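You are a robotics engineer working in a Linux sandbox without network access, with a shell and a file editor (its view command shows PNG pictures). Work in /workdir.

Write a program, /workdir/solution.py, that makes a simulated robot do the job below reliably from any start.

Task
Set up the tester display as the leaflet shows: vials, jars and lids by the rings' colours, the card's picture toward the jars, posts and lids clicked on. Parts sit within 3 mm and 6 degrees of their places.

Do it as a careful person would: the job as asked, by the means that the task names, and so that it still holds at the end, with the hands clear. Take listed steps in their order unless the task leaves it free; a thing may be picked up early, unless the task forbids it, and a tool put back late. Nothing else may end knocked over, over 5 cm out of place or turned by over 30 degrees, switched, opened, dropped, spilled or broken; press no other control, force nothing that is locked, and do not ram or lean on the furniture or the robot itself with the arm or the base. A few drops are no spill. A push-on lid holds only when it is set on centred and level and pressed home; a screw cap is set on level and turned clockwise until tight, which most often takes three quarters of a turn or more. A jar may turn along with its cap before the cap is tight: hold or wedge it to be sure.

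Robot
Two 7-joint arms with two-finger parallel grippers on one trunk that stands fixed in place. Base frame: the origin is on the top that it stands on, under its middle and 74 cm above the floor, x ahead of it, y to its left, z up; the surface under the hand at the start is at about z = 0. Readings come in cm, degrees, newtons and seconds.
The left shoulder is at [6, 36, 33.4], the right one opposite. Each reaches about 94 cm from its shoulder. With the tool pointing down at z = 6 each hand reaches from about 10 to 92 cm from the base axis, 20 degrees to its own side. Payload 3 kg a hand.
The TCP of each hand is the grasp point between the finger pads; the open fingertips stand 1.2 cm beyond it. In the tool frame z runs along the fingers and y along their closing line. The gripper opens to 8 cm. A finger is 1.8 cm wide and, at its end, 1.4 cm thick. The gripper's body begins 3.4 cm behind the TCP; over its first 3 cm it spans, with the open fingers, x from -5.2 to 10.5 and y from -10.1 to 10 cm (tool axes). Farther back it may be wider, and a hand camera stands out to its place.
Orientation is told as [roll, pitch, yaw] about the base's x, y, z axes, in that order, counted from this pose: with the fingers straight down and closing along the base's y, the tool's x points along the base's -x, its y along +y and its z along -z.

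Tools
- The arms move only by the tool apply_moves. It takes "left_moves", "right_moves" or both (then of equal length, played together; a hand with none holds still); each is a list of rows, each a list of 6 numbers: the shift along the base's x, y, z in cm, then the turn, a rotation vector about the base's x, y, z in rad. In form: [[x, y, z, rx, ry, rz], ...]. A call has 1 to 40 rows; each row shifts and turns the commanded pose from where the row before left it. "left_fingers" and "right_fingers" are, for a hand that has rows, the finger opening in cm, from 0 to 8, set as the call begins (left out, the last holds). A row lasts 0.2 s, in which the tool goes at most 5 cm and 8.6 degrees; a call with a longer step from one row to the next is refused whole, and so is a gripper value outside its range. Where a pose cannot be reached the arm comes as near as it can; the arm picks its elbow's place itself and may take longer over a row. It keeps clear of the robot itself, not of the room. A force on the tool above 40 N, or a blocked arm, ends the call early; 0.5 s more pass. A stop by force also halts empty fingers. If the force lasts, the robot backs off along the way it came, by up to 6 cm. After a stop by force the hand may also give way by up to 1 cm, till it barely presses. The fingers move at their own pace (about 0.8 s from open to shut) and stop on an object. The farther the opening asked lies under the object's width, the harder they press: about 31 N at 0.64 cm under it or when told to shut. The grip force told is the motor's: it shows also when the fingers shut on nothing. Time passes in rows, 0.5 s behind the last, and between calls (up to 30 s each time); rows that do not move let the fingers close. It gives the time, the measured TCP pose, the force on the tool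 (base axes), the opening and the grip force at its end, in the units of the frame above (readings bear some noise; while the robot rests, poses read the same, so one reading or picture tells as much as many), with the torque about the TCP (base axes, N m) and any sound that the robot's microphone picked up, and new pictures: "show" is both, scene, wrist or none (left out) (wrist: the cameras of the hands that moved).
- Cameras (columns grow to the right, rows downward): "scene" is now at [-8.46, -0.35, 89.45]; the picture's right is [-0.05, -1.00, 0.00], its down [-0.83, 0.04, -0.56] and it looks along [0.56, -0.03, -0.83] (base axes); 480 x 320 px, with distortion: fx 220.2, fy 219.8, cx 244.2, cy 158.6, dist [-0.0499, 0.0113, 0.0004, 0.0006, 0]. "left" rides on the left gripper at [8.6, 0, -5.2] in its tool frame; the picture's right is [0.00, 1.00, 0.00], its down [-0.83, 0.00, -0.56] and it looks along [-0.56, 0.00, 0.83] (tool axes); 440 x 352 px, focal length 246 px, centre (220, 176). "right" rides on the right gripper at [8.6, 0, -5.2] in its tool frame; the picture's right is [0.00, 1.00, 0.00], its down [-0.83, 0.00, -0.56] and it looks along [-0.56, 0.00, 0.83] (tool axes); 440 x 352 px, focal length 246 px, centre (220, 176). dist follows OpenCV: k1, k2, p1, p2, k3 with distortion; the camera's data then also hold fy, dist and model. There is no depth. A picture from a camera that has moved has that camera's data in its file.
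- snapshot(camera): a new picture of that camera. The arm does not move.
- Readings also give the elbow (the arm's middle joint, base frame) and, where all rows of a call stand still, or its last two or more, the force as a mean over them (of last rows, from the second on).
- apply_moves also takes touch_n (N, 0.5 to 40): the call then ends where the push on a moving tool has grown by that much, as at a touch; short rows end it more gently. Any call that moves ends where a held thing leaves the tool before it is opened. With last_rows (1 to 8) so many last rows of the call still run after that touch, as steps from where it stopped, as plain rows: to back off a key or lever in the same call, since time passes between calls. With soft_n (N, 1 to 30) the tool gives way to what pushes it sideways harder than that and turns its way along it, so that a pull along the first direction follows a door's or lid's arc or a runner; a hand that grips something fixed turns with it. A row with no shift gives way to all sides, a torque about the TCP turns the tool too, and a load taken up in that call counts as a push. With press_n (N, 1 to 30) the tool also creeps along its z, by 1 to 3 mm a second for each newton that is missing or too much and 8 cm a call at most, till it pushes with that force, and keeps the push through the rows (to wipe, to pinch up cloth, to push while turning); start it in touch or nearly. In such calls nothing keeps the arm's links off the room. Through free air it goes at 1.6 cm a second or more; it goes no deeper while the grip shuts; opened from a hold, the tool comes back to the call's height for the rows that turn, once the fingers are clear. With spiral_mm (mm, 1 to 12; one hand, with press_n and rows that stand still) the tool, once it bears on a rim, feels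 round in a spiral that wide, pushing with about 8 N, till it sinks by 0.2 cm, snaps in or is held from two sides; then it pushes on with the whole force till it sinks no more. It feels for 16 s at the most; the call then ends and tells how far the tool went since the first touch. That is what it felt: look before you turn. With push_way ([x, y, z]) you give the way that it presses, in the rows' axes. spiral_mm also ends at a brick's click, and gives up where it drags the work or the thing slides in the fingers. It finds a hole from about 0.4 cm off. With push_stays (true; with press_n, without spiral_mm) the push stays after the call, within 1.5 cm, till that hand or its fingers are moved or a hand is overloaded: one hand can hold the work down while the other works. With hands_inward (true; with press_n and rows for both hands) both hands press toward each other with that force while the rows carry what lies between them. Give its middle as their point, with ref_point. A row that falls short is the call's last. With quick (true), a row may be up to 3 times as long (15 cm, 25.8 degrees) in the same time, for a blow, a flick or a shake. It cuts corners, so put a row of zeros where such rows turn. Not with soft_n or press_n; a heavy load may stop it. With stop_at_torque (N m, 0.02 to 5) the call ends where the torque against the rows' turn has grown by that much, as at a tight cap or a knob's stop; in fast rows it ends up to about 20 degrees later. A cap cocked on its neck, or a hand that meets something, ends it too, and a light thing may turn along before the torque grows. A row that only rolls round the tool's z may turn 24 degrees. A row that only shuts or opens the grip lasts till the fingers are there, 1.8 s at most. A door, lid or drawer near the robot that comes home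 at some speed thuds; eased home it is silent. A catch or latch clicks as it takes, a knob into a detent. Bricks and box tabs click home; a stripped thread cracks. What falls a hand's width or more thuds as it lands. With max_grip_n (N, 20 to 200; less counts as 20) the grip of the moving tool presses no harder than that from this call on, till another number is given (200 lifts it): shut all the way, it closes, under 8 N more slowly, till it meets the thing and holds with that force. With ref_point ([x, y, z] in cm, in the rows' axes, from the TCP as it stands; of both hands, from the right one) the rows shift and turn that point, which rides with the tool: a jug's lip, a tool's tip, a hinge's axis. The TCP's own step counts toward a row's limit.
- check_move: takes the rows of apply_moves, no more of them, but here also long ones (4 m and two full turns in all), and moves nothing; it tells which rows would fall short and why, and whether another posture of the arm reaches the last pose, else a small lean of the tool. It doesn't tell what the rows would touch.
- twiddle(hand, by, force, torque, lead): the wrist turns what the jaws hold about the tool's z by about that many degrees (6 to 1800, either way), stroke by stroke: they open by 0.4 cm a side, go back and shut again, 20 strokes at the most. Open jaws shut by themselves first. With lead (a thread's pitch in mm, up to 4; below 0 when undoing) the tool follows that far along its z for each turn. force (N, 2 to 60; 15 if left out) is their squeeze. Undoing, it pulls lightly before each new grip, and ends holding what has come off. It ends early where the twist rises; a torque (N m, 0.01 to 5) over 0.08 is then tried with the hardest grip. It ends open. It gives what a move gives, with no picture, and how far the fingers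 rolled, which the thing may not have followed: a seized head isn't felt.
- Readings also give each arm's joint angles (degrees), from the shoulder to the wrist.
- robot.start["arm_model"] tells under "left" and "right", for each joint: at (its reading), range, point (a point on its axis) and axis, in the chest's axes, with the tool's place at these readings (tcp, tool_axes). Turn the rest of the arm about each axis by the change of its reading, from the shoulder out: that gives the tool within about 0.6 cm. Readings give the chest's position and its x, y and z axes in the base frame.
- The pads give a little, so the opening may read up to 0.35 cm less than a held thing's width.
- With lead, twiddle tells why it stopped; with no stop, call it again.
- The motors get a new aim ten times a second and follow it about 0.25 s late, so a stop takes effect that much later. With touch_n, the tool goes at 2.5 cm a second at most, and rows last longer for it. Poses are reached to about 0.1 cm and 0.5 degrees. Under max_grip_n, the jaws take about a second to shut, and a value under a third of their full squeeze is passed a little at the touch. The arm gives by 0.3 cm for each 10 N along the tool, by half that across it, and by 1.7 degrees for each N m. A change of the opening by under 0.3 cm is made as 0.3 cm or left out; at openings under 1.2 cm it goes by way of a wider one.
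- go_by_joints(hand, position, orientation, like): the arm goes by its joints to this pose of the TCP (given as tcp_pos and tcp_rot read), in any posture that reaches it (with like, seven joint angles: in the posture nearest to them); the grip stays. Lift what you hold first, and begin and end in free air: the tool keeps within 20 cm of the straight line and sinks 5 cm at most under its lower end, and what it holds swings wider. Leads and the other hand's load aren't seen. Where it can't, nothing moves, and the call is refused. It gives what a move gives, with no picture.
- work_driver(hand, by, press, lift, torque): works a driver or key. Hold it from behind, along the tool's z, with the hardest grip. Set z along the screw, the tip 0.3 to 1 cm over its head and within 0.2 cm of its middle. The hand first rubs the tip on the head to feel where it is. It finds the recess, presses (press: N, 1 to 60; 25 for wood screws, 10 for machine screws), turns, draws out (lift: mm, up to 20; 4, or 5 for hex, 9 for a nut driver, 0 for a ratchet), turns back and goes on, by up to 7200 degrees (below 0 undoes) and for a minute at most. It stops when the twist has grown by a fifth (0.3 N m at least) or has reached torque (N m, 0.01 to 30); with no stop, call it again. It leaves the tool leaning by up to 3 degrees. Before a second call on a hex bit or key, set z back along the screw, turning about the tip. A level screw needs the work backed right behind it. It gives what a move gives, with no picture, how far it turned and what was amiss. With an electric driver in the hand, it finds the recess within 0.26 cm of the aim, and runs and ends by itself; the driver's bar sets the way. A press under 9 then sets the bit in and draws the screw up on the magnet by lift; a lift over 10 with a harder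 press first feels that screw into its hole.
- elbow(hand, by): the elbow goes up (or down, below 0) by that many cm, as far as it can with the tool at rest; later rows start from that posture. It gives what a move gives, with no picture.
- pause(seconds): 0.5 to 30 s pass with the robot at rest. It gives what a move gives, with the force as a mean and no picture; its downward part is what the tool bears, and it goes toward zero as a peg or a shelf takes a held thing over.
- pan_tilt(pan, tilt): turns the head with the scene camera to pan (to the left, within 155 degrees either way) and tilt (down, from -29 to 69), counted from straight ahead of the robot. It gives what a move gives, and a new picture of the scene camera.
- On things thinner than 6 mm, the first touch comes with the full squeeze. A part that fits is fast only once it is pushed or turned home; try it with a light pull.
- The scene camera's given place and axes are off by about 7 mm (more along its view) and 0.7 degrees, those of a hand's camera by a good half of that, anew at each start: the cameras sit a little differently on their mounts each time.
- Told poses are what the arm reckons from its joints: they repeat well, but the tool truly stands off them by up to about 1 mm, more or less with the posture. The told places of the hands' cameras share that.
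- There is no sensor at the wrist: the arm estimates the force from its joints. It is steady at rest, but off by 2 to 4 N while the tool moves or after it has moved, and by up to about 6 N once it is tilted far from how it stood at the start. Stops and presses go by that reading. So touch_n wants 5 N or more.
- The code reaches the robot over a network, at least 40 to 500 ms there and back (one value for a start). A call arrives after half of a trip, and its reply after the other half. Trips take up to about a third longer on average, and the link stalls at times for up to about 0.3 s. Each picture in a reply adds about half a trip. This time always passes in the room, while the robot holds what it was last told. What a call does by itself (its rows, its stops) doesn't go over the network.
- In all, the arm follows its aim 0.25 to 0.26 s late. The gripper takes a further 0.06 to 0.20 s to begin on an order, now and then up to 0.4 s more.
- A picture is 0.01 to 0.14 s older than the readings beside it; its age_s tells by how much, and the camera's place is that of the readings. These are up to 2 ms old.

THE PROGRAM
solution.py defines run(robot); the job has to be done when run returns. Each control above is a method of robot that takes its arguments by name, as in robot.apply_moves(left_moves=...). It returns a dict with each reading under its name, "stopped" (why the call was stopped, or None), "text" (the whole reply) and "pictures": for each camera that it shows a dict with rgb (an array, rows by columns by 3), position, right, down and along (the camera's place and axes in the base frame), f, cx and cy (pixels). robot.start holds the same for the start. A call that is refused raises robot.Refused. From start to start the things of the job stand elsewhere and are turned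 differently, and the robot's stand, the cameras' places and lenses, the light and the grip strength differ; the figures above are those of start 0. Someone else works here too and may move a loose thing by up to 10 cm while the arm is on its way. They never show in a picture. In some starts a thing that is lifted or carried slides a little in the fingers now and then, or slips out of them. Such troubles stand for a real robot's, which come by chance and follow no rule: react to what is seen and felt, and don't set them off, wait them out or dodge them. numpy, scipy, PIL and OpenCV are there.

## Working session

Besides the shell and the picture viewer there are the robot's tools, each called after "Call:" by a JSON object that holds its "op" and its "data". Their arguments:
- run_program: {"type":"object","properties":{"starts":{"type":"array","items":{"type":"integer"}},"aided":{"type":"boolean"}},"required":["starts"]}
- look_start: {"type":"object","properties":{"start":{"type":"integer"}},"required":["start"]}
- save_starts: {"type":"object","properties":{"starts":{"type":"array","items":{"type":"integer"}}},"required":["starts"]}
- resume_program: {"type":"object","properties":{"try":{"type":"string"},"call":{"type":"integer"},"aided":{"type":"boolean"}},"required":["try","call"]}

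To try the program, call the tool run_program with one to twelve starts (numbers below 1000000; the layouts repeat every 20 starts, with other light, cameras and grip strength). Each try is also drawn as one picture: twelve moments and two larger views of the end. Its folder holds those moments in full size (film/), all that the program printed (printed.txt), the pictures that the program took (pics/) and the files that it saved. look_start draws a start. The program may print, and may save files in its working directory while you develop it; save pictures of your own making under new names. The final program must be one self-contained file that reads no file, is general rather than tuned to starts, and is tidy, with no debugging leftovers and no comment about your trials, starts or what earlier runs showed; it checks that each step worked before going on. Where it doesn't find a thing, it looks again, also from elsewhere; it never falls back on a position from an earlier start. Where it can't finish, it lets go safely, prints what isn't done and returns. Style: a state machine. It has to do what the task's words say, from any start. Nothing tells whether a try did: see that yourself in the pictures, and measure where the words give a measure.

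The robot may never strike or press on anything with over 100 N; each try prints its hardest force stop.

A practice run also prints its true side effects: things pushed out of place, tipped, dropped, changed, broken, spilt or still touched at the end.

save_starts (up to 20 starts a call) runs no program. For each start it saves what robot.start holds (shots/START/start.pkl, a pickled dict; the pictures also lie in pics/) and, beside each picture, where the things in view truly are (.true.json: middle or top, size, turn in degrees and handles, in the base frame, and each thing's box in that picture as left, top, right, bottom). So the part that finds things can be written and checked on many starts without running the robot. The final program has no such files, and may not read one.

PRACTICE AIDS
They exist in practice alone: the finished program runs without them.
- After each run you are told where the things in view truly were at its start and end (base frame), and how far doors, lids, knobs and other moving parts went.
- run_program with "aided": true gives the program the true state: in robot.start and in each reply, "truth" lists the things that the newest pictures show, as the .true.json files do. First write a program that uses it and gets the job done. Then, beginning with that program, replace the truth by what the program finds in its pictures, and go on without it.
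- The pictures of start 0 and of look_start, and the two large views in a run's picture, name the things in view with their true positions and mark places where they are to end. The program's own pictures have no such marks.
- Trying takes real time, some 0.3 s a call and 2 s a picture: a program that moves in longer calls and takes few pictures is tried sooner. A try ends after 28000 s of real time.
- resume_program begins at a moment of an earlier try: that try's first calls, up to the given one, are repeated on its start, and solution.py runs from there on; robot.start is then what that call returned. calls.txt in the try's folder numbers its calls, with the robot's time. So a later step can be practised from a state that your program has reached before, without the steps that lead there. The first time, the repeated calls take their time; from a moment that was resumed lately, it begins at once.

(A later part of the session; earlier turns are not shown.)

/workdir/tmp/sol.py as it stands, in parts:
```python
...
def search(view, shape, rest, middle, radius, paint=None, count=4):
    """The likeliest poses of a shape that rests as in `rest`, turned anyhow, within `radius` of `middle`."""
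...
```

View /workdir/tmp/a.png

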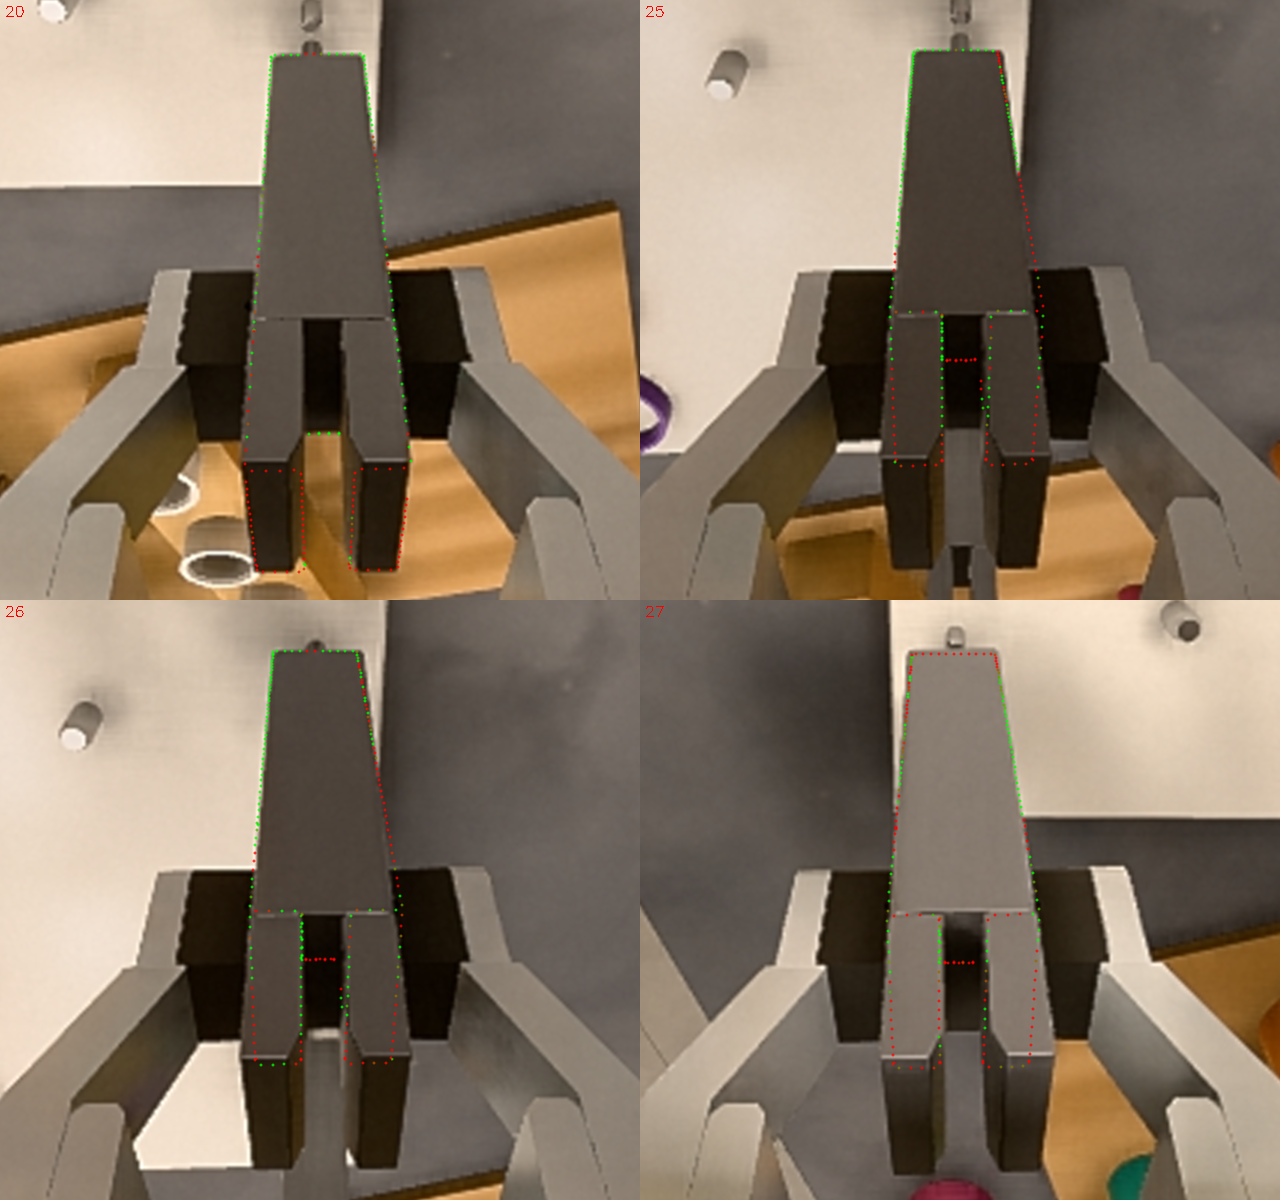

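```bash
cd /workdir/runs/027_start43; ls film; n=$(grep -n "TROUBLE" log.txt | head -1 | cut -d: -f1); sed -n "$((n+8)),$((n+100))p" log.txt | grep -v "^.*==" | cut -c1-170
```

```text
00_0s.png
01_20s.png
02_44s.png
03_76s.png
04_105s.png
05_136s.png
06_171s.png
07_217s.png
08_270s.png
09_356s.png
10_450s.png
11_553s.png
[208   370s r 496]     apply r 1  [62.35, -7.91, 15.28] [0.2, -10.0, -72.4] F [1.9, 0.5, -1.0] g 1.43 J [60, 32, -34, 108, 10, 47, 95] ez 56.4  
[209   371s r 498]     apply r 2  [62.35, -7.92, 16.77] [0.2, -10.0, -72.4] F [1.9, -0.1, -1.3] g 1.43 J [60, 31, -34, 108, 9, 48, 95] ez 57.01  
[210   379s r 521]     apply r 38  [62.73, -7.96, 16.73] [0.1, -9.7, -132.8] F [-0.7, -1.8, 0.2] g 1.43 J [7, 32, 24, 99, -18, 62, -189] ez 56.0  
[211   381s r 525]     apply r 11 {'touch_n': 15} [62.77, -8.02, 15.63] [-0.1, -9.3, -132.8] F [1.8, -1.5, 2.0] g 1.43 J [7, 33, 24, 99, -18, 60, -189] ez 55.71 STOP stop
[211   381s r 525] !! TROUBLE carry pink vial the right hand was stopped: stopped in row 5 (right hand): the force on the tool changed by as much as was asked; the comman
[212   382s r 527]     apply r 1  [62.77, -8.02, 15.63] [-0.1, -9.3, -132.8] F [1.7, -1.5, 2.1] g 1.43 J [7, 33, 24, 99, -18, 60, -189] ez 55.71  
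[213   383s r 530]     apply r 2  [62.64, -7.97, 17.08] [0.0, -9.4, -132.7] F [0.4, -2.1, -1.6] g 1.43 J [6, 32, 24, 99, -18, 61, -189] ez 56.2  
[214   391s r 550]     apply r 38  [62.29, -7.92, 17.13] [0.2, -10.2, -72.1] F [-0.3, 0.3, 0.3] g 1.43 J [59, 30, -33, 108, 8, 49, 96] ez 57.3  
[215   394s r 556]     apply r 12 {'touch_n': 15} [62.39, -7.86, 12.94] [0.1, -10.1, -72.0] F [0.9, -0.5, 2.7] g 1.43 J [57, 34, -31, 108, 10, 44, 95] ez 55.53 STOP stopp
[215   394s r 556] !! TROUBLE carry pink vial the right hand was stopped: stopped in row 12 (right hand): the force on the tool changed by as much as was asked; the comma
[216   395s r 557]     apply r 1  [62.35, -7.98, 12.93] [0.1, -10.1, -72.0] F [0.8, -0.7, 0.5] g 1.43 J [57, 34, -31, 108, 10, 44, 95] ez 55.61  
[217   396s r 560]     apply r 2  [62.31, -7.98, 14.4] [0.2, -10.1, -72.0] F [-1.2, 0.8, -1.5] g 1.43 J [58, 33, -31, 108, 9, 46, 96] ez 56.21  
[218   397s r 561]     apply r 1  [62.3, -7.99, 15.37] [0.2, -10.0, -72.1] F [1.2, -0.1, 0.1] g 1.43 J [58, 32, -32, 108, 8, 47, 96] ez 56.7  
[219   406s r 584]     apply r 38  [62.79, -8.07, 15.48] [0.0, -9.9, -132.1] F [1.7, -2.6, 1.3] g 1.43 J [1, 35, 30, 99, -23, 62, -187] ez 55.1  
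[220   407s r 588]     apply r 8 {'touch_n': 15} [63.15, -8.37, 14.65] [-0.8, -9.1, -131.8] F [2.1, -2.2, 2.5] g 1.43 J [0, 36, 30, 99, -23, 60, -188] ez 54.7 STOP stoppe
[220   407s r 588] !! TROUBLE carry pink vial the right hand was stopped: stopped in row 5 (right hand): the force on the tool changed by as much as was asked; the comman
[221   408s r 590]     apply r 1  [63.13, -8.32, 14.63] [-0.8, -9.1, -131.8] F [1.9, -3.6, 3.0] g 1.43 J [0, 36, 30, 99, -23, 60, -188] ez 54.7  
[222   409s r 593]     apply r 2  [63.06, -8.23, 15.92] [-0.6, -9.2, -132.1] F [0.1, 0.8, -1.4] g 1.43 J [0, 35, 30, 99, -22, 62, -188] ez 55.19  
[223   410s r 595]     apply r 1  [62.66, -7.97, 15.8] [0.2, -9.9, -132.5] F [3.4, -3.2, 1.6] g 1.43 J [1, 35, 30, 99, -23, 62, -186] ez 55.2  
[224   412s r 599]     apply r 9 {'touch_n': 15} [62.63, -7.98, 15.71] [0.1, -10.0, -132.3] F [-0.1, -3.2, 1.7] g 1.43 J [1, 35, 30, 99, -23, 62, -186] ez 55.2 STOP stopp
[224   412s r 599] !! TROUBLE carry pink vial the right hand was stopped: stopped in row 3 (right hand): the force on the tool changed by as much as was asked; the comman
[225   412s r 601]     apply r 1  [62.62, -7.95, 15.71] [0.2, -10.0, -132.3] F [1.1, -3.4, 0.6] g 1.43 J [1, 35, 30, 99, -23, 62, -186] ez 55.21  
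[226   414s r 604]     apply r 2  [62.49, -7.79, 17.04] [0.1, -10.1, -132.2] F [-0.2, -2.6, -1.9] g 1.43 J [1, 34, 31, 99, -22, 63, -187] ez 55.72  
[227   422s r 628]     apply r 38  [62.45, -7.79, 17.16] [0.1, -9.9, -71.8] F [0.9, -1.0, -1.2] g 1.43 J [51, 28, -25, 107, 2, 48, 99] ez 57.7  
[228   425s r 633]     apply r 11 {'touch_n': 15} [62.57, -7.83, 12.92] [0.2, -9.9, -71.8] F [0.1, -2.5, 1.8] g 1.43 J [50, 33, -24, 108, 4, 44, 99] ez 55.99 STOP stopped
[228   425s r 633] !! TROUBLE carry pink vial the right hand was stopped: stopped in row 11 (right hand): the force on the tool changed by as much as was asked; the comma
[229   426s r 635]     apply r 1  [62.49, -7.83, 12.94] [0.1, -10.1, -71.9] F [1.8, -2.8, 1.8] g 1.43 J [50, 33, -24, 108, 4, 44, 99] ez 55.99  
[230   427s r 638]     apply r 2  [62.45, -7.78, 14.35] [0.1, -9.9, -71.8] F [0.2, 0.1, -0.7] g 1.43 J [51, 31, -24, 108, 3, 46, 99] ez 56.6  
[231   428s r 640]     apply r 1  [62.49, -7.81, 15.29] [0.1, -9.9, -71.9] F [0.4, -2.1, -0.8] g 1.43 J [51, 30, -24, 108, 3, 46, 99] ez 57.0  
[232   436s r 664]     apply r 38  [62.62, -7.9, 15.45] [-0.2, -9.8, -132.3] F [2.5, -2.4, 2.4] g 1.43 J [-4, 38, 37, 99, -28, 63, -184] ez 54.49  
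[233   438s r 668]     apply r 8 {'touch_n': 15} [62.92, -8.23, 14.64] [-0.8, -9.3, -132.3] F [0.7, -3.2, 2.1] g 1.43 J [-5, 38, 37, 99, -28, 62, -184] ez 54.1 STOP stopp
[233   438s r 668] !! TROUBLE carry pink vial the right hand was stopped: stopped in row 5 (right hand): the force on the tool changed by as much as was asked; the comman
[234   439s r 670]     apply r 1  [62.92, -8.23, 14.64] [-0.8, -9.3, -132.3] F [0.6, -3.2, 2.1] g 1.43 J [-5, 38, 37, 99, -28, 62, -184] ez 54.1  
[235   440s r 673]     apply r 2  [62.79, -8.0, 16.05] [-0.8, -9.5, -132.3] F [-0.8, 0.1, 0.7] g 1.43 J [-5, 37, 37, 98, -27, 63, -184] ez 54.6  
[236   441s r 675]     apply r 2  [62.8, -8.05, 22.0] [-0.9, -9.5, -132.3] F [0.7, 0.5, 0.1] g 1.43 J [-6, 32, 40, 96, -24, 69, -186] ez 56.69  
[237   443s r 678]     apply r 10  [65.7, -32.76, 22.02] [0.0, -9.9, 152.9] F [1.1, 1.0, 0.2] g 1.43 J [-22, 22, 27, 107, -5, 62, -147] ez 59.88  
[238   450s r 687]     apply r 32 {'touch_n': 15} [65.75, -32.8, 5.99] [0.0, -9.9, 153.0] F [0.5, -0.6, -1.2] g 1.43 J [-19, 38, 22, 108, -13, 45, -144] ez 53.41  
[239   452s r 689]     apply r 14 {'touch_n': 7.0} [65.8, -32.79, 5.86] [0.0, -9.9, 153.0] F [0.1, -0.5, 0.6] g 1.43 J [-19, 39, 22, 108, -13, 45, -144] ez 53.31 STOP sto
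[240   453s r 690]     apply r 1 {'right_fingers': 2.8000000000000003} [65.68, -32.79, 5.87] [0.0, -9.9, 153.0] F [0.0, 0.1, 0.6] g 2.83 J [-19, 38, 22, 108, -13, 45, -14
[241   454s r 691]     apply r 5  [65.66, -32.72, 15.57] [0.0, -9.9, 153.0] F [0.7, -0.4, -1.2] g 2.83 J [-22, 28, 26, 109, -8, 54, -145] ez 57.9  
[241   454s r 694]   plan teal vial (67.46,-48.52,0.05) y2.5 t0.8 ('right', (3.9, 2.2, 0.0, 0.0, -38, 0.0, 0.9), 3, 62, np.float64(2.18)) 3.0s
[241   454s r 694]   plan purple vial (66.09,-42.40,0.08) y-12.8 t0.4 ('right', (3.6, 2.2, 0.0, 0.0, 10, 0.0, 0.0), -58, -43, np.float64(1.57)) 0.3s
[241   454s r 695]   plan purple vial (66.09,-42.40,0.08) y-12.8 t0.4 ('right', (3.6, 2.2, 0.0, 0.0, 10, 0.0, 0.0), -58, -43, np.float64(1.57)) 0.3s
[242   459s r 698]     apply r 5  [65.65, -32.73, 34.05] [-0.1, -9.8, 153.0] F [0.4, -1.1, 0.3] g 2.83 J [-24, 15, 29, 98, -2, 77, -148] ez 62.02  
[243   465s r 702]     go_by r 0  [66.18, -42.39, 34.02] [0.1, -10.2, -57.6] F [0.6, -0.1, 1.0] g 2.83 J [-10, 6, 6, 111, -11, 57, 59] ez 63.9  
[244   467s r 704]     apply r 5 {'right_fingers': 8.0} [66.13, -42.39, 16.36] [0.0, -10.0, -57.6] F [1.1, -0.7, 1.0] g 8.0 J [-4, 20, -2, 120, -13, 35, 63] ez 60.2  
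[245   467s r 704]     pic 47 right
[245   467s r 704]   match 47 purple vial q0.92 v1.00 (66.12,-42.50,-0.13) y-12.7 t0.4 d [ 0.04 -0.1  -0.2 ]
[245   467s r 705]   plan purple vial (66.08,-42.41,0.06) y-12.8 t0.3 ('right', (3.6, 2.2, 0.0, 0.0, 10, 0.0, 0.0), -58, -43, np.float64(1.57)) 0.2s
[246   469s r 706]     apply r 6 {'right_fingers': 3.5} [66.13, -42.43, 8.53] [0.0, -10.0, -57.7] F [0.4, -1.1, 0.1] g 3.54 J [-3, 30, -3, 119, -15, 26, 66] ez 56.8  
[247   469s r 707]     pic 48 right
[247   469s r 707]   match 48 pink vial q0.00 v0.46 (65.77,-32.79,2.28) y152.8 t0.4 d [ 0.14 -0.02  0.01]
[247   469s r 708]   find 48 pink vial q0.00 v0.00 
[247   469s r 708]   match 48 purple vial q0.89 v1.00 (66.14,-42.57,-0.08) y-12.8 t0.4 d [ 0.05 -0.16 -0.14]
[248   473s r 710]     apply r 10 {'touch_n': 9} [66.15, -42.32, 3.67] [0.0, -10.1, -57.7] F [1.0, -0.3, 0.0] g 3.54 J [-2, 36, -4, 118, -16, 21, 67] ez 54.1  
[249   474s r 711]     apply r 1 {'right_fingers': 0.0} [66.15, -42.36, 3.66] [0.0, -10.1, -57.7] F [0.8, -0.6, 0.2] g 2.12 J [-2, 36, -4, 118, -16, 21, 67] ez 54.1  
[250   475s r 713]     apply r 4  [66.09, -42.35, 6.63] [0.0, -10.1, -57.7] F [0.3, -0.7, -0.5] g 2.12 J [-2, 32, -4, 119, -15, 24, 66] ez 55.8  
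[251   477s r 715]     apply r 5  [66.08, -42.41, 21.58] [0.0, -10.0, -57.7] F [0.7, -0.6, -0.3] g 2.12 J [-2, 15, -2, 119, -11, 41, 61] ez 61.8  
[252   481s r 719]     apply r 14  [45.24, -7.02, 21.57] [0.0, -9.9, -42.6] F [0.2, -0.7, -0.3] g 2.12 J [21, -1, 18, 139, -14, 41, 92] ez 65.12  
[253   486s r 725]     apply r 21 {'touch_n': 15} [45.3, -7.09, 11.44] [0.0, -9.8, -42.7] F [0.6, 0.7, 1.6] g 2.12 J [22, 13, 14, 140, -28, 28, 103] ez 62.39  
[254   486s r 725]     pic 49 right
[254   486s r 726]   held purple vial q0.88 v0.68 meas [-0.12 -0.03  0.   -0.06 -0.27  0.02] sd [0.12 0.07 0.1  0.7  0.8  0.9 ] used [-0.05 -0.01 -0.02 -0.03 -0.03  0.01]
[254   486s r 726]   match 49 plinth q0.03 v0.73 (53.88,-6.16,-0.15) y176.3 t0.3 d [-0.14  0.01 -0.14]
[254   486s r 728]   find 49 plinth q0.00 v0.00 
[254   486s r 728]   match 49 riser q0.07 v0.89 (53.89,-7.20,1.40) y178.7 t0.2 d [ 0.    0.31 -0.06]
[255   488s r 731]     apply r 2  [45.27, -7.15, 15.48] [0.0, -9.8, -42.7] F [-0.1, -0.9, -0.6] g 2.12 J [21, 7, 16, 140, -22, 33, 98] ez 63.81  
[256   488s r 732]     pic 50 right
[256   488s r 732]   held purple vial q0.90 v0.68 meas [-0.08 -0.01  0.05 -0.26 -0.24  0.05] sd [0.12 0.07 0.09 0.7  0.77 0.9 ] used [-0.02 -0.    0.01 -0.04 -0.03  0.01]
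[256   488s r 732]   match 50 plinth q0.03 v0.75 (54.03,-6.16,0.10) y177.1 t0.1 d [0.01 0.02 0.11]
[256   488s r 733]   find 50 plinth q0.00 v0.00 
[256   488s r 733]   match 50 riser q0.04 v0.89 (53.80,-7.46,1.46) y177.4 t0.2 d [-0.09  0.05 -0.  ]
[257   491s r 736]     apply r 2  [45.24, -7.09, 19.43] [0.0, -9.8, -42.7] F [-0.1, -1.1, -1.2] g 2.12 J [21, 2, 18, 140, -17, 38, 94] ez 64.81  
[258   491s r 737]     pic 51 right
[258   491s r 737]   held purple vial q0.86 v0.68 meas [-0.07 -0.01  0.03  0.12 -0.36 -0.02] sd [0.12 0.07 0.09 0.7  0.77 0.9 ] used [-0.01 -0.    0.01  0.01 -0.05 -0.  ]
```

View /workdir/runs/027_start43/film.png

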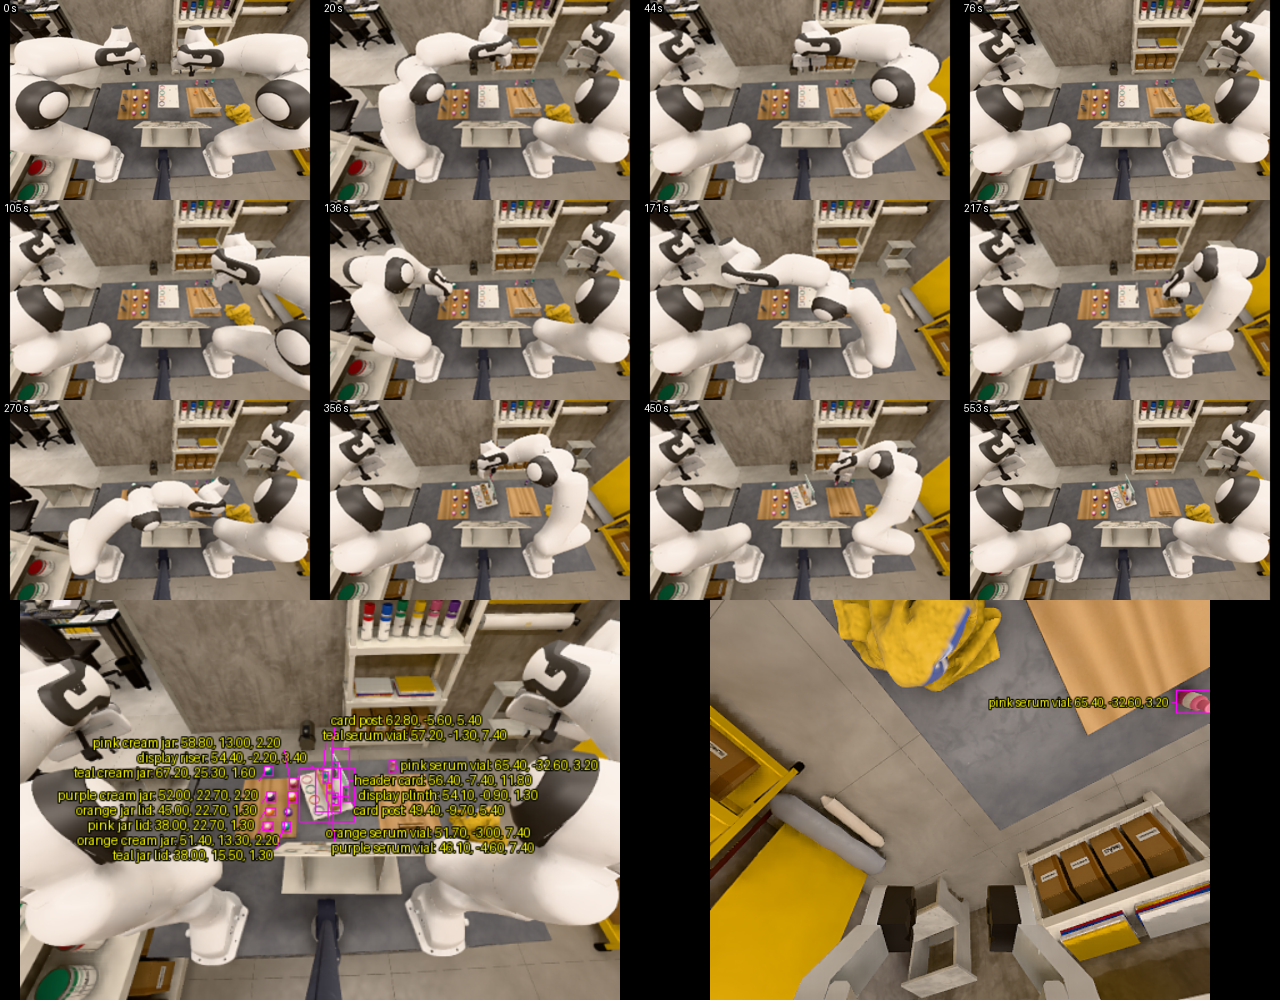

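```bash
cd /workdir/dev; cat p3_vision.py
```

```text
# ----------------------------------------------------------------------------------- vision

CHANNELS = (*COLOURS, "coloured", "wood", "neutral", "light")


@cache
def look_of(paint):
    """What a paint is expected to show in a view's channels: on a side, and on a face that looks up."""
    lights = {"white": (0.3, 1.0), "grey": (-0.5, 0.3), "shade": (-0.6, -0.6), "black": (-1.3, -1.3), "steel": (0.2, 0.2),
              "wood": (-0.5, 0.3)}.get(paint, (0.0, 0.0))
    blends = {None: {"wood": 0.4, "neutral": 0.6}, "print": {"teal": 0.45, "neutral": 0.55},
              "pale": {"teal": 0.22, "wood": 0.2, "neutral": 0.58}}
    shares = blends.get(paint, {paint if paint in CHANNELS else "neutral": 1.0})
    return [[shares.get(channel, 0.0) for channel in CHANNELS[:-1]] + [light] for light in lights]


def looks_along(shape, pose, eye, rays):
    """How far off a posed shape is along each ray (inf beside it), and what the channels should show there."""
    reach, index, face = shape.cast(apply(inverse(pose), eye), rays @ pose[:3, :3])
    upward = np.abs(pose[2, :3]).argmax()
    lit = face == (upward if shape.symmetry or upward == 2 else 0)
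    looks = np.array([look_of(solid.paint) for solid in shape.solids] + [look_of(None)])
    return reach, looks[index, lit.astype(int)]


def ramp(value, start, end):
    return np.clip((value - start) / (end - start), 0, 1)


def white_balance(rgb):
    """Channel gains that turn the prevailing colour of a picture, that of the table, into grey."""
    pixels = rgb[rgb.shape[0] // 12:rgb.shape[0] * 2 // 3].reshape(-1, 3).astype(float)
    pixels = pixels[(pixels.max(axis=1) < 235) & (pixels.min(axis=1) > 25)]
    tints = np.log(pixels) - np.log(pixels).mean(axis=1, keepdims=True)
    tint = np.median(tints, axis=0)
    for reach in (0.2, 0.12, 0.08):
        off = np.linalg.norm(tints - tint, axis=1)
        tint = np.median(tints[off <= max(reach, np.percentile(off, 10))], axis=0)
    return np.exp(tint.max() - tint)


class View:
    """A picture, the camera's pose, and for each pixel how much it looks like each paint."""

    def __init__(self, picture, gains, mount=None):
        rgb, self.focal = np.asarray(picture["rgb"], np.uint8), picture["f"]
        self.centre = np.array([picture["cx"], picture["cy"]]) - 0.5
        if picture.get("dist") is not None:
            ideal = np.array([[self.focal, 0, self.centre[0]], [0, self.focal, self.centre[1]], [0, 0, 1]])
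            lens = ideal.copy()
            lens[1, 1] = picture.get("fy", self.focal)
            rgb = cv2.undistort(rgb, lens, np.asarray(picture["dist"], float), None, ideal)
        axes = Rotation.from_matrix(np.array([picture[key] for key in ("right", "down", "along")]).T)
        self.told = pose_of(picture["position"], axes.as_matrix())
        self.pose = self.told if mount is None else self.told @ mount
        self.size = np.array(rgb.shape[1::-1])
        self.linear = (rgb.astype(np.float32) / 255) ** 2
        self.channels, self.yellow = self.classify(cv2.GaussianBlur(rgb.astype(np.float32) / 255, (0, 0), 0.6), gains)
        self.blurred, self.blockers = {}, []

    @staticmethod
    def classify(rgb, gains):
        burnt, rgb = ramp(rgb, 0.92, 0.98), rgb * gains.astype(np.float32)
        likely = rgb.max(axis=2, keepdims=True).repeat(3, axis=2)       # what an over-exposed channel would show
        likely[..., 0] = np.maximum(likely[..., 0], 1.7 * rgb[..., 1] - 0.7 * rgb[..., 2])
        rgb = rgb + burnt * (likely - rgb)
        hue = cv2.cvtColor(rgb, cv2.COLOR_RGB2HSV)[..., 0]
        strength = np.ptp(rgb, axis=2) / (rgb.max(axis=2) + 0.04)

        def tint(middle, width, faint):
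            return ramp(np.abs(wrap(hue - middle)), 1.7 * width, width) * ramp(strength, faint, faint + 0.2)

        warm = tint(28, 13, 0.2)
        deep = ramp((rgb[..., 0] - rgb[..., 1]) / (rgb[..., 0] + 0.04), 0.31, 0.42)
        colours = [tint(338, 16, 0.12), tint(168, 25, 0.12), warm * deep, tint(272, 22, 0.1)]
        light = np.log(rgb.mean(axis=2) + 0.05)
        channels = [*colours, np.max(colours, axis=0), warm * (1 - deep), ramp(strength, 0.42, 0.17), light]
        return np.stack(channels, axis=-1).astype(np.float32), tint(50, 5, 0.55)

    @property
    def eye(self):
        return self.pose[:3, 3]

    def project(self, points):
        local = (points - self.eye) @ self.pose[:3, :3]
        return local[..., :2] / np.maximum(local[..., 2:], 1e-3) * self.focal + self.centre

    def on_level(self, pixels, z):
        """Where the rays through these pixels meet the height z."""
        rays = np.column_stack([(pixels - self.centre) / self.focal, np.ones(len(pixels))]) @ self.pose[:3, :3].T
        return self.eye + rays * ((z - self.eye[2]) / np.minimum(rays[:, 2], -1e-3))[:, None]

    def inside(self, pixels, margin=3):
        return np.all((pixels > margin) & (pixels < self.size - 1 - margin), axis=-1)

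    def channels_at(self, pixels, blur=0):
        if blur not in self.blurred:
            self.blurred[blur] = cv2.blur(self.channels, (2 * blur + 1, 2 * blur + 1))
        pixels = np.clip(pixels + 0.5, 0, self.size - 1).astype(np.int32)
        return self.blurred[blur].reshape(-1, len(CHANNELS)).take(pixels[..., 1] * self.size[0] + pixels[..., 0], axis=0)

    def near_paint(self, points, paint, pixels):
        size = 2 * int(pixels) + 1
        mask = cv2.dilate((self.channels[..., CHANNELS.index(paint)] > 0.5).astype(np.uint8), np.ones((size, size)))
        column, row = np.rint(self.project(points)).astype(int).T
        return mask[row, column] > 0

    def may_hide(self, shape, pose, bodies):
        """Those of the bodies, and of the view's own blockers, that are in line with a shape."""
        def cone(shape, pose):
            toward = apply(pose, shape.middle) - self.eye
            return unit(toward), np.arcsin(min(1.0, (shape.radius + 1) / np.linalg.norm(toward)))

        axis, width = cone(shape, pose)
        bodies = [(body, *cone(*body)) for body in [*self.blockers, *bodies]]
        return [body for body, toward, wide in bodies if toward @ axis > np.cos(min(np.pi, width + wide))]

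    def meets(self, points, bodies):
        """On the rays through these points: how far behind each the nearest body is, and its look."""
        rays, reach = unit(points - self.eye), np.linalg.norm(points - self.eye, axis=1)
        nearest, looks = np.full(len(points), np.inf), np.zeros((len(points), len(CHANNELS)))
        for shape, pose in bodies:
            toward = apply(pose, shape.middle) - self.eye
            near = np.flatnonzero(toward @ toward - (rays @ toward) ** 2 < shape.radius ** 2)
            if len(near):
                met, look = looks_along(shape, pose, self.eye, rays[near])
                nearer = met < nearest[near]
                nearest[near[nearer]], looks[near[nearer]] = met[nearer], look[nearer]
        return nearest - reach, looks


@dataclass
class Outline:
    """Points on the lines that a shape shows to an eye, in the shape's frame."""
    points: np.ndarray
    across: np.ndarray      # unit vectors across the lines, square to the line of sight
    length: np.ndarray      # less than 1 for foreshortened lines
    looks: np.ndarray       # what the channels should show on either side
    depth: np.ndarray       # how far behind the line the shape is on that side (inf beside it)

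    @property
    def step(self):
        return self.looks[:, 0] - self.looks[:, 1]

    @property
    def matters(self):
        return np.minimum((self.step ** 2).sum(axis=1), 1) * self.length

    def only(self, keep):
        return Outline(*(values[keep] for values in vars(self).values()))

    def distinct(self):
        return self.only(((self.step ** 2).sum(axis=1) > 0.12) & (self.matters > 0.03))


def outline_of(shape, pose, eye, spacing, blur):
    points, tangents = shape.edges(apply(inverse(pose), eye), spacing)
    sights = points - apply(inverse(pose), eye)
    across = np.cross(unit(sights), tangents)
    across, length = unit(across), np.linalg.norm(across, axis=1)

    def either_side(offset):
        rays = unit(sights[:, None] + across[:, None] * [[offset], [-offset]]).reshape(-1, 3)
        met, looks = looks_along(shape, pose, eye, rays @ pose[:3, :3].T)
        return met.reshape(-1, 2) - np.linalg.norm(sights, axis=1)[:, None], looks.reshape(-1, 2, len(CHANNELS))

    behind, sharp = either_side(0.015)
    shows = (np.abs(behind).min(axis=1) < 0.3) & (behind.max(axis=1) > -0.1)
    points, sights, across, length, sharp = (values[shows] for values in (points, sights, across, length, sharp))
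    behind, looks = either_side(blur)
    outline = Outline(points, across, length, looks, behind)
    return outline.only(((sharp[:, 0] - sharp[:, 1] - 0.5 * outline.step) * outline.step).sum(axis=1) > 0).distinct()


def evidence(step, measured):
    """How well measured changes across lines agree with the expected ones, 1 at best."""
    return np.clip(np.einsum("...c,...c", unit(step).astype(np.float32), measured) / 0.6, -0.5, 1)


@dataclass
class Match:
    pose: np.ndarray
    quality: float = 0.0        # the share of the outline in view that the picture bears out
    in_view: float = 0.0        # the share of the outline that is in the picture and not hidden
    painted: float = 0.0        # how well the shape's own paints show within it
    covariance: np.ndarray = None

    @property
    def score(self):
        """How sure it is that this is the thing, when nothing says that it should be here."""
        return self.quality * self.painted * min(1.0, 0.25 + self.in_view / 1.2)


def find_edges(view, outline, pose, reach):
    """Looks across the outline for edges: their offsets in pixels, their weights, the normals."""
    points = apply(pose, outline.points)
    pixels = view.project(points)
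    normals = unit(view.project(points + 0.01 * outline.across @ pose[:3, :3].T) - pixels)
    offsets = np.arange(-reach - 1.5, reach + 1.6, 0.5)
    line = pixels[:, None] + normals[:, None] * offsets[:, None]
    along = normals[:, None, ::-1] * [0.8, -0.8]
    profile = sum(cv2.remap(view.linear, (line + k * along).astype(np.float32), None, cv2.INTER_CUBIC,
                            borderMode=cv2.BORDER_REPLICATE) for k in (-1, 0, 1)) / 3
    slope = np.linalg.norm(profile[:, 2:] - profile[:, :-2], axis=2)
    before, middle, after = slope[:, 1:-3], slope[:, 2:-2], slope[:, 3:-1]
    level = np.linalg.norm(profile[:, 6:] + profile[:, :-6], axis=2) / 2 + 0.02
    channels = view.channels_at(line)
    agrees = evidence(outline.step[:, None], channels[:, 6:] - channels[:, :-6])
    weight = (middle >= before) & (middle > after)
    weight = weight * ramp(middle / level, 0.03, 0.2) * ramp(agrees, 0.0, 0.4)
    best = (weight * np.exp(-(offsets[3:-3] / (reach + 0.5)) ** 2)).argmax(axis=1)
    at = np.arange(len(best)), best
    bend = np.minimum(before[at] - 2 * middle[at] + after[at], -1e-9)
    return offsets[3:-3][best] + np.clip(0.25 * (before[at] - after[at]) / bend, -0.3, 0.3), weight[at], normals


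def visible_outline(view, shape, pose, bodies):
    """The part of a shape's outline that the view should show among the bodies, and its share of the whole."""
    pixel = max(np.linalg.norm(apply(pose, shape.middle) - view.eye), 8.0) / view.focal
    whole = outline_of(shape, pose, view.eye, 3 * pixel, 1.3 * pixel)
    sides = whole.points[:, None] + whole.across[:, None] * [[2.5 * pixel], [-2.5 * pixel]]
    behind, backdrop = view.meets(apply(pose, sides).reshape(-1, 3), bodies)
    behind, backdrop = behind.reshape(-1, 2), backdrop.reshape(whole.looks.shape)
    covered = behind < whole.depth - 2 * pixel
    whole.looks, whole.depth = np.where(covered[..., None], backdrop, whole.looks), np.where(covered, np.inf, whole.depth)
    shows = view.inside(view.project(apply(pose, whole.points))) & (behind.min(axis=1) > -0.25 - 5 * pixel)
    wood = CHANNELS.index("wood")
    on_board = np.isinf(whole.depth) & (view.channels_at(view.project(apply(pose, sides)))[..., wood] > 0.5)
    blends_in = (on_board & (whole.looks[:, ::-1, wood] == 1)).any(axis=1)
    return whole.only(shows & ~blends_in).distinct(), shows.mean() if len(shows) else 0.0


def bias_of(view, shape, pose):
    """The covariance of what no number of edge points averages out: blur, shading and the camera's own error."""
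    sight = apply(pose, shape.middle) - view.eye
    distance, size = np.linalg.norm(sight), np.sort(shape.half)[1:].mean()
    edge = 0.01 + 0.25 * distance / view.focal
    about_middle = covariance_of([0.03 + 0.003 * distance] * 3 + [0.1 + np.degrees(edge / size)] * 3)
    about_middle[:3, :3] += np.outer(sight, sight) * (edge / size) ** 2
    to_origin = np.eye(6)
    to_origin[:3, 3:] = np.cross(np.eye(3), pose[:3, :3] @ shape.middle)
    return to_origin @ about_middle @ to_origin.T


def fit(view, shape, anchor, doubt, blockers=(), reaches=(5, 3, 2, 1.5, 1.5), start=None):
    """Moves a shape, within the covariance `doubt` of a pose, until its outline lies on the picture's edges."""
    pose, stiffness = anchor if start is None else start, np.linalg.inv(doubt)
    blockers = view.may_hide(shape, pose, blockers)
    for reach in reaches:
        outline, in_view = visible_outline(view, shape, pose, blockers)
        if len(outline.points) < 12:
            return Match(pose)
        offsets, weights, normals = find_edges(view, outline, pose, reach)
        points = apply(pose, outline.points)
        pixels = view.project(points)
        shifts = np.column_stack([((view.project(points + 1e-4 * axis) - pixels) * normals).sum(axis=1) / 1e-4
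                                  for axis in np.eye(3)])
        jacobian = np.hstack([shifts, np.cross(points - pose[:3, 3], shifts)])
        trust = weights * outline.matters
        trust = trust / 0.3 ** 2 / max(1.0, np.sqrt(trust.sum() / 10))
        twist, pull = np.zeros(6), stiffness @ twist_between(pose, anchor)
        for slack in np.geomspace(reach, max(0.5, reach / 4), 5):
            robust = trust / (1 + ((offsets - jacobian @ twist) / slack) ** 2) ** 2
            covariance = np.linalg.inv(jacobian.T @ (jacobian * robust[:, None]) + stiffness)
            twist = covariance @ (jacobian.T @ (robust * offsets) + pull)
        pose = nudged(pose, twist)
    on_edge = np.minimum(2 * weights, 1) * ramp(np.abs(offsets - jacobian @ twist), 1.3, 0.6)
    pinning = outline.matters[:, None] * outline.across ** 2
    pinned = ((on_edge @ pinning + 1) / (pinning.sum(axis=0) + 1))[shape.half.argmax()]
    sides = view.channels_at(pixels[:, None] + normals[:, None] * np.array([1.5, -1.5])[:, None])
    own = np.isfinite(outline.depth)
    paints = outline.looks[own][:, :-1].argmax(axis=1)
    shown = sides[own][np.arange(len(paints)), paints]
    painted = min([1.0] + [np.mean(shown[paints == paint]) + 2.0 / np.sum(paints == paint) for paint in np.unique(paints)])
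    quality = np.average(on_edge, weights=outline.matters) * ramp(pinned, -0.2, 0.5)
    return Match(pose, quality, in_view, ramp(painted, 0.0, 0.35), covariance + bias_of(view, shape, pose))


def best_fit(view, shape, pose, doubt, blockers=()):
    """As `fit`, but tried from all round the pose where the outline may have caught on a wrong edge."""
    best = fit(view, shape, pose, doubt, blockers)
    if best.quality < 0.93 and best.in_view > 0.1:
        step = 4 * np.linalg.norm(apply(pose, shape.skin) - view.eye, axis=1).min() / view.focal
        for shift in ((0, 0, 0), (1, 0, 0), (-1, 0, 0), (0, 1, 0), (0, -1, 0)):
            match = fit(view, shape, pose, doubt, blockers, (2.5, 2, 1.5, 1.5), shifted(pose, step * np.array(shift)))
            best = match if match.quality > best.quality + 0.02 else best
    return best


def template_of(shape, pose, eye, slack):
    """A thinned outline for searching, kept for eyes that look from about the same direction."""
    toward = apply(inverse(pose), eye) - shape.middle
    key = (np.abs(pose[2, :3]).argmax(), round(np.degrees(np.arctan2(toward[1], toward[0])) / 15), round(np.log(slack) * 3),
           round(np.degrees(np.arccos(unit(toward)[2])) / 8), round(np.log(np.linalg.norm(toward)) * 4))
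    if key not in shape.templates:
        outline = outline_of(shape, pose, eye, slack, 0.7 * slack)
        draw = np.random.default_rng(0).random(len(outline.matters)) ** (1 / outline.matters)
        shape.templates[key] = outline.only(np.argsort(-draw)[:96])
    return shape.templates[key]


def grid(middle, radius, step, height):
    line = np.arange(-radius, radius + step / 2, step)
    x, y = np.meshgrid(line, line)
    return np.stack([x + middle[0], y + middle[1], 0 * x + height], axis=-1)[np.hypot(x, y) <= radius + step]


def search_rims(view, rims, height, middle, radius, count=3):
    """The likeliest (x, y, yaw) of a pattern of thin white lines at a height, given as points (x, y, weight)."""
    cell, margin = 0.25, 14.0
    ridges = cv2.morphologyEx(np.sqrt(view.linear).min(axis=2), cv2.MORPH_TOPHAT, np.ones((11, 11)))
    line = np.arange(-radius - margin, radius + margin, cell)
    x, y = np.meshgrid(line + middle[0], line + middle[1])
    pixels = view.project(np.stack([x, y, 0 * x + height], axis=-1)).astype(np.float32)
    level = cv2.remap(ramp(ridges, 0.06, 0.35), pixels, None, cv2.INTER_LINEAR)
    level = cv2.dilate(level, np.ones((3, 3))) - 0.7 * cv2.blur(level, (13, 13))
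    found, bins = [], np.arange(-margin - cell / 2, margin + cell, cell)
    for yaw in range(0, 180, 2):
        across, along = (rims[:, :2] @ turn("z", yaw)[:2, :2].T).T
        kernel = np.histogram2d(along, across, bins, weights=rims[:, 2])[0]
        agrees = cv2.filter2D(level, -1, kernel, borderType=cv2.BORDER_CONSTANT)
        best = agrees.argmax()
        found.append((agrees.flat[best], x.flat[best], y.flat[best], yaw))
    places = []
    for _, *place in sorted(found, reverse=True):
        if len(places) < count and all(np.hypot(*np.subtract(place, other)[:2]) > 2 for other in places):
            places.append(place)
    return places


def search(view, shape, rest, middle, radius, paint=None, count=4):
    """The likeliest poses of a shape that rests as in `rest`, turned anyhow, within `radius` of `middle`."""
    centre = apply(rest, shape.middle)
    rest = shifted(rest, -centre * [1, 1, 0])
    distance = np.linalg.norm(view.eye - [middle[0], middle[1], centre[2]])
    slack = max(2 * distance / view.focal, shape.radius / 14)
    spots = grid(middle, radius, 1.4 * slack, centre[2])
    spots = spots[view.inside(view.project(spots))]
    if paint is not None:
        spots = spots[view.near_paint(spots, paint, shape.half[:2].max() * view.focal / distance)]
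    period = shape.symmetry if tilt_of(rest) < 1 else 360
    span = np.linalg.norm(apply(rest, shape.skin)[:, :2], axis=1).max()
    yaws = np.linspace(0, period, max(1, int(np.radians(period) * span / slack / 1.2)), endpoint=False)
    tiles = np.floor(spots[:, :2] / (0.3 * distance))
    found = []
    for tile in np.unique(tiles, axis=0):
        for yaw in yaws:
            origins, turned = spots[(tiles == tile).all(axis=1)] * [1, 1, 0], upright(0, 0, 0, yaw) @ rest
            template = template_of(shape, turned, view.eye - origins.mean(axis=0), slack)
            points, across = apply(turned, template.points), slack * template.across @ turned[:3, :3].T
            total, blur = np.zeros(len(origins)), int(0.8 * slack * view.focal / np.linalg.norm(view.eye - origins[0]))
            for stage, keep in ((slice(0, 16), 20 + len(origins) // 8), (slice(16, 48), 10), (slice(48, 96), 2)):
                ahead, behind = (view.project(origins[:, None] + points[stage] + side * across[stage]) for side in (1, -1))
                agrees = evidence(template.step[stage], view.channels_at(ahead, blur) - view.channels_at(behind, blur))
                total = total + np.where(view.inside(ahead), agrees, 0.15).sum(axis=1)
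                best = np.argsort(-total)[:keep]
                origins, total = origins[best], total[best]
            found += [(score / max(len(points), 24), shifted(turned, origin)) for score, origin in zip(total, origins)]
    poses = []
    for _, pose in sorted(found, key=lambda entry: -entry[0]):
        if len(poses) < count and all(shape.separation(pose, other) > 4 * slack for other in poses):
            poses.append(pose)
    return poses
```

```bash
cd /workdir/dev; cat > s_held.py <<'EOF'
import re,glob,collections,numpy as np,sys
Q=collections.defaultdict(list)
for f in sorted(glob.glob('/workdir/runs/0[12]*/log.txt')):
    run=f.split('/')[-2]
    if int(run[:3])<int(sys.argv[1]): continue
    for l in open(f):
        m=re.search(r'held (?:\w+ )?(\w+) q([\d.]+) v([\d.]+) meas \[([^\]]*)\]',l)
        if m:
            d=np.array(m[4].split(),float); Q[m[1]].append(float(m[2]))
            if abs(d[0])>.35 or abs(d[2])>.35 or abs(d[4])>4: print(run,l[:130].rstrip())
for k,q in Q.items(): print(k,len(q),np.percentile(q,[0,2,10,50,90]).round(2))
EOF
python3 s_held.py 17; for r in /workdir/runs/0{17,20,23,27}*; do grep -h -B0 "HEARD snap\|HEARD click" $r/log.txt | grep -o "press_n': [0-9]*\|touch_n': [0-9.]*" | tr '\n' ' ' | sed "s/press_n'://g"; echo $r; done
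```

```text
017_start13 [326   685s r 676]   held pink jar q0.90 v0.89 meas [ 0.03 -0.03  0.57  0.22  0.98  0.02] sd [0.11 0.07 0.09 0.76 0.74 0.93] used
017_start20 [207   445s r 455]   held orange vial q0.83 v0.80 meas [-0.76  0.03 -0.07 -0.59 -5.12 -2.11] sd [0.14 0.08 0.11 0.92 0.74 0.75] us
017_start20 [210   448s r 459]   held orange vial q0.71 v0.77 meas [0.55 0.02 0.08 0.13 4.93 0.28] sd [0.14 0.08 0.11 0.9  0.78 0.76] used [0.
017_start24 [167   399s r 442]   held purple vial q0.76 v0.84 meas [-0.49 -0.08 -0.1  -0.26 -2.41 -0.61] sd [0.12 0.08 0.1  0.88 0.71 0.74] us
020_start15 [188   314s r 372]   held purple vial q0.93 v0.68 meas [-0.36  0.01  0.2   0.16  0.51 -0.02] sd [0.11 0.07 0.09 0.68 0.73 0.89] us
020_start19 [173   312s r 371]   held teal vial q0.89 v0.81 meas [-0.4  -0.08 -0.09  0.08 -2.59  0.35] sd [0.12 0.07 0.09 0.87 0.69 0.72] used
023_start25 [346   596s r 644]   held orange lid q0.95 v0.92 meas [ 0.1  -0.02  0.47  0.14  1.22 -0.06] sd [0.1  0.06 0.09 0.75 0.74 0.92] use
025_start27 [122   282s r 278]   held post q0.68 v0.84 meas [-0.82 -0.02  0.02 -0.13 -3.05 -0.41] sd [0.14 0.08 0.11 0.68 0.63 0.63] used [-0.
027_start41 [199   394s r 499]   held purple vial q0.97 v0.66 meas [-0.39  0.09  0.09 -0.06  0.16  0.01] sd [0.13 0.08 0.1  0.7  0.78 0.9 ] us
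027_start42 [108   178s r 212]   held post q0.67 v1.00 meas [-0.83 -0.09  1.04  0.55 -9.73  0.71] sd [0.12 0.08 0.12 0.61 0.64 0.64] used [-0.
027_start42 [154   250s r 335]   held post q0.63 v1.00 meas [ 0.63  0.13 -0.16 -1.15  3.3  -0.09] sd [0.11 0.08 0.11 0.61 0.68 0.69] used [ 0.
027_start42 [212   343s r 504]   held post q0.62 v1.00 meas [ 0.68  0.02 -0.41 -0.35  4.86 -0.47] sd [0.11 0.08 0.1  0.6  0.68 0.76] used [ 0.
027_start47 [159   331s r 495]   held post q0.82 v0.79 meas [-0.65  0.12 -0.17  0.1  -4.74  0.19] sd [0.11 0.08 0.09 0.59 0.62 0.73] used [-0.
027_start47 [176   366s r 565]   held post q0.74 v0.89 meas [-0.74 -0.18  0.27  0.08 -6.9  -0.18] sd [0.12 0.08 0.1  0.61 0.72 0.75] used [-0.
027_start47 [180   372s r 579]   held post q0.78 v0.81 meas [ 0.2   0.01 -0.42  0.27  1.35  0.15] sd [0.12 0.08 0.1  0.61 0.68 0.77] used [ 0.
027_start47 [193   403s r 633]   held post q0.71 v0.82 meas [-0.84  0.2  -0.41 -0.51 -6.68 -0.17] sd [0.12 0.08 0.1  0.63 0.62 0.76] used [-0.
027_start47 [210   443s r 707]   held post q0.70 v0.85 meas [-0.49 -0.23 -0.19  0.66 -5.58  0.02] sd [0.12 0.08 0.1  0.63 0.66 0.7 ] used [-0.
027_start47 [230   487s r 791]   held post q0.65 v0.79 meas [-0.59  0.13 -0.73 -0.68 -8.65  0.4 ] sd [0.12 0.08 0.1  0.65 0.63 0.68] used [-0.
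027_start47 [245   520s r 850]   held post q0.64 v0.83 meas [-0.34 -0.01 -0.75 -0.4  -7.96  0.53] sd [0.12 0.09 0.1  0.66 0.61 0.66] used [-0.
027_start47 [253   535s r 880]   held post q0.71 v0.80 meas [ 0.44 -0.23  0.11  2.    2.74  0.29] sd [0.13 0.08 0.09 0.62 0.69 0.6 ] used [ 0.
post 176 [0.61 0.62 0.66 0.76 0.84]
riser 59 [0.61 0.62 0.66 0.72 0.79]
vial 185 [0.69 0.73 0.79 0.9  0.94]
jar 187 [0.62 0.67 0.77 0.89 0.93]
lid 172 [0.77 0.81 0.85 0.93 0.96]
 17  28  28  28  17  17 /workdir/runs/017_start12
 28  28  28  17  28  28 /workdir/runs/017_start13
 28  28  28  17  28  28 /workdir/runs/017_start14
 28  17  28  17  28  28 /workdir/runs/017_start15
 28  28  17  28  28  17 /workdir/runs/017_start19
 28  28  17  17  28  10 /workdir/runs/017_start20
 28  28  10  17  17  17 /workdir/runs/017_start24
/workdir/runs/017_start38
 17  17  28  17  28  28 /workdir/runs/020_start15
 28  17  17  28  17  28 /workdir/runs/020_start19
 28  28  17  28  28  28 /workdir/runs/020_start21
 28  28  28  17  17  17 /workdir/runs/020_start23
 17  28  28  17  28  17 /workdir/runs/020_start36
 28 /workdir/runs/020_start38
 28  28  28  28  17  17 /workdir/runs/023_start25
 28  28  17  28  28  17 /workdir/runs/023_start78
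 28  28  28  17  17  17 /workdir/runs/027_start40
 28  17  17  17  17  17 /workdir/runs/027_start41
 28 /workdir/runs/027_start42
 28  17 /workdir/runs/027_start43
 28  28  28  28  28  28 /workdir/runs/027_start46
 28  28 /workdir/runs/027_start47
 28  17  17  28  17  28 /workdir/runs/027_start48
 28  28  17  17  17  28 /workdir/runs/027_start50
 28  28  17  17  17  28 /workdir/runs/027_start51
 28  28  17  17  28  10 /workdir/runs/027_start57
```

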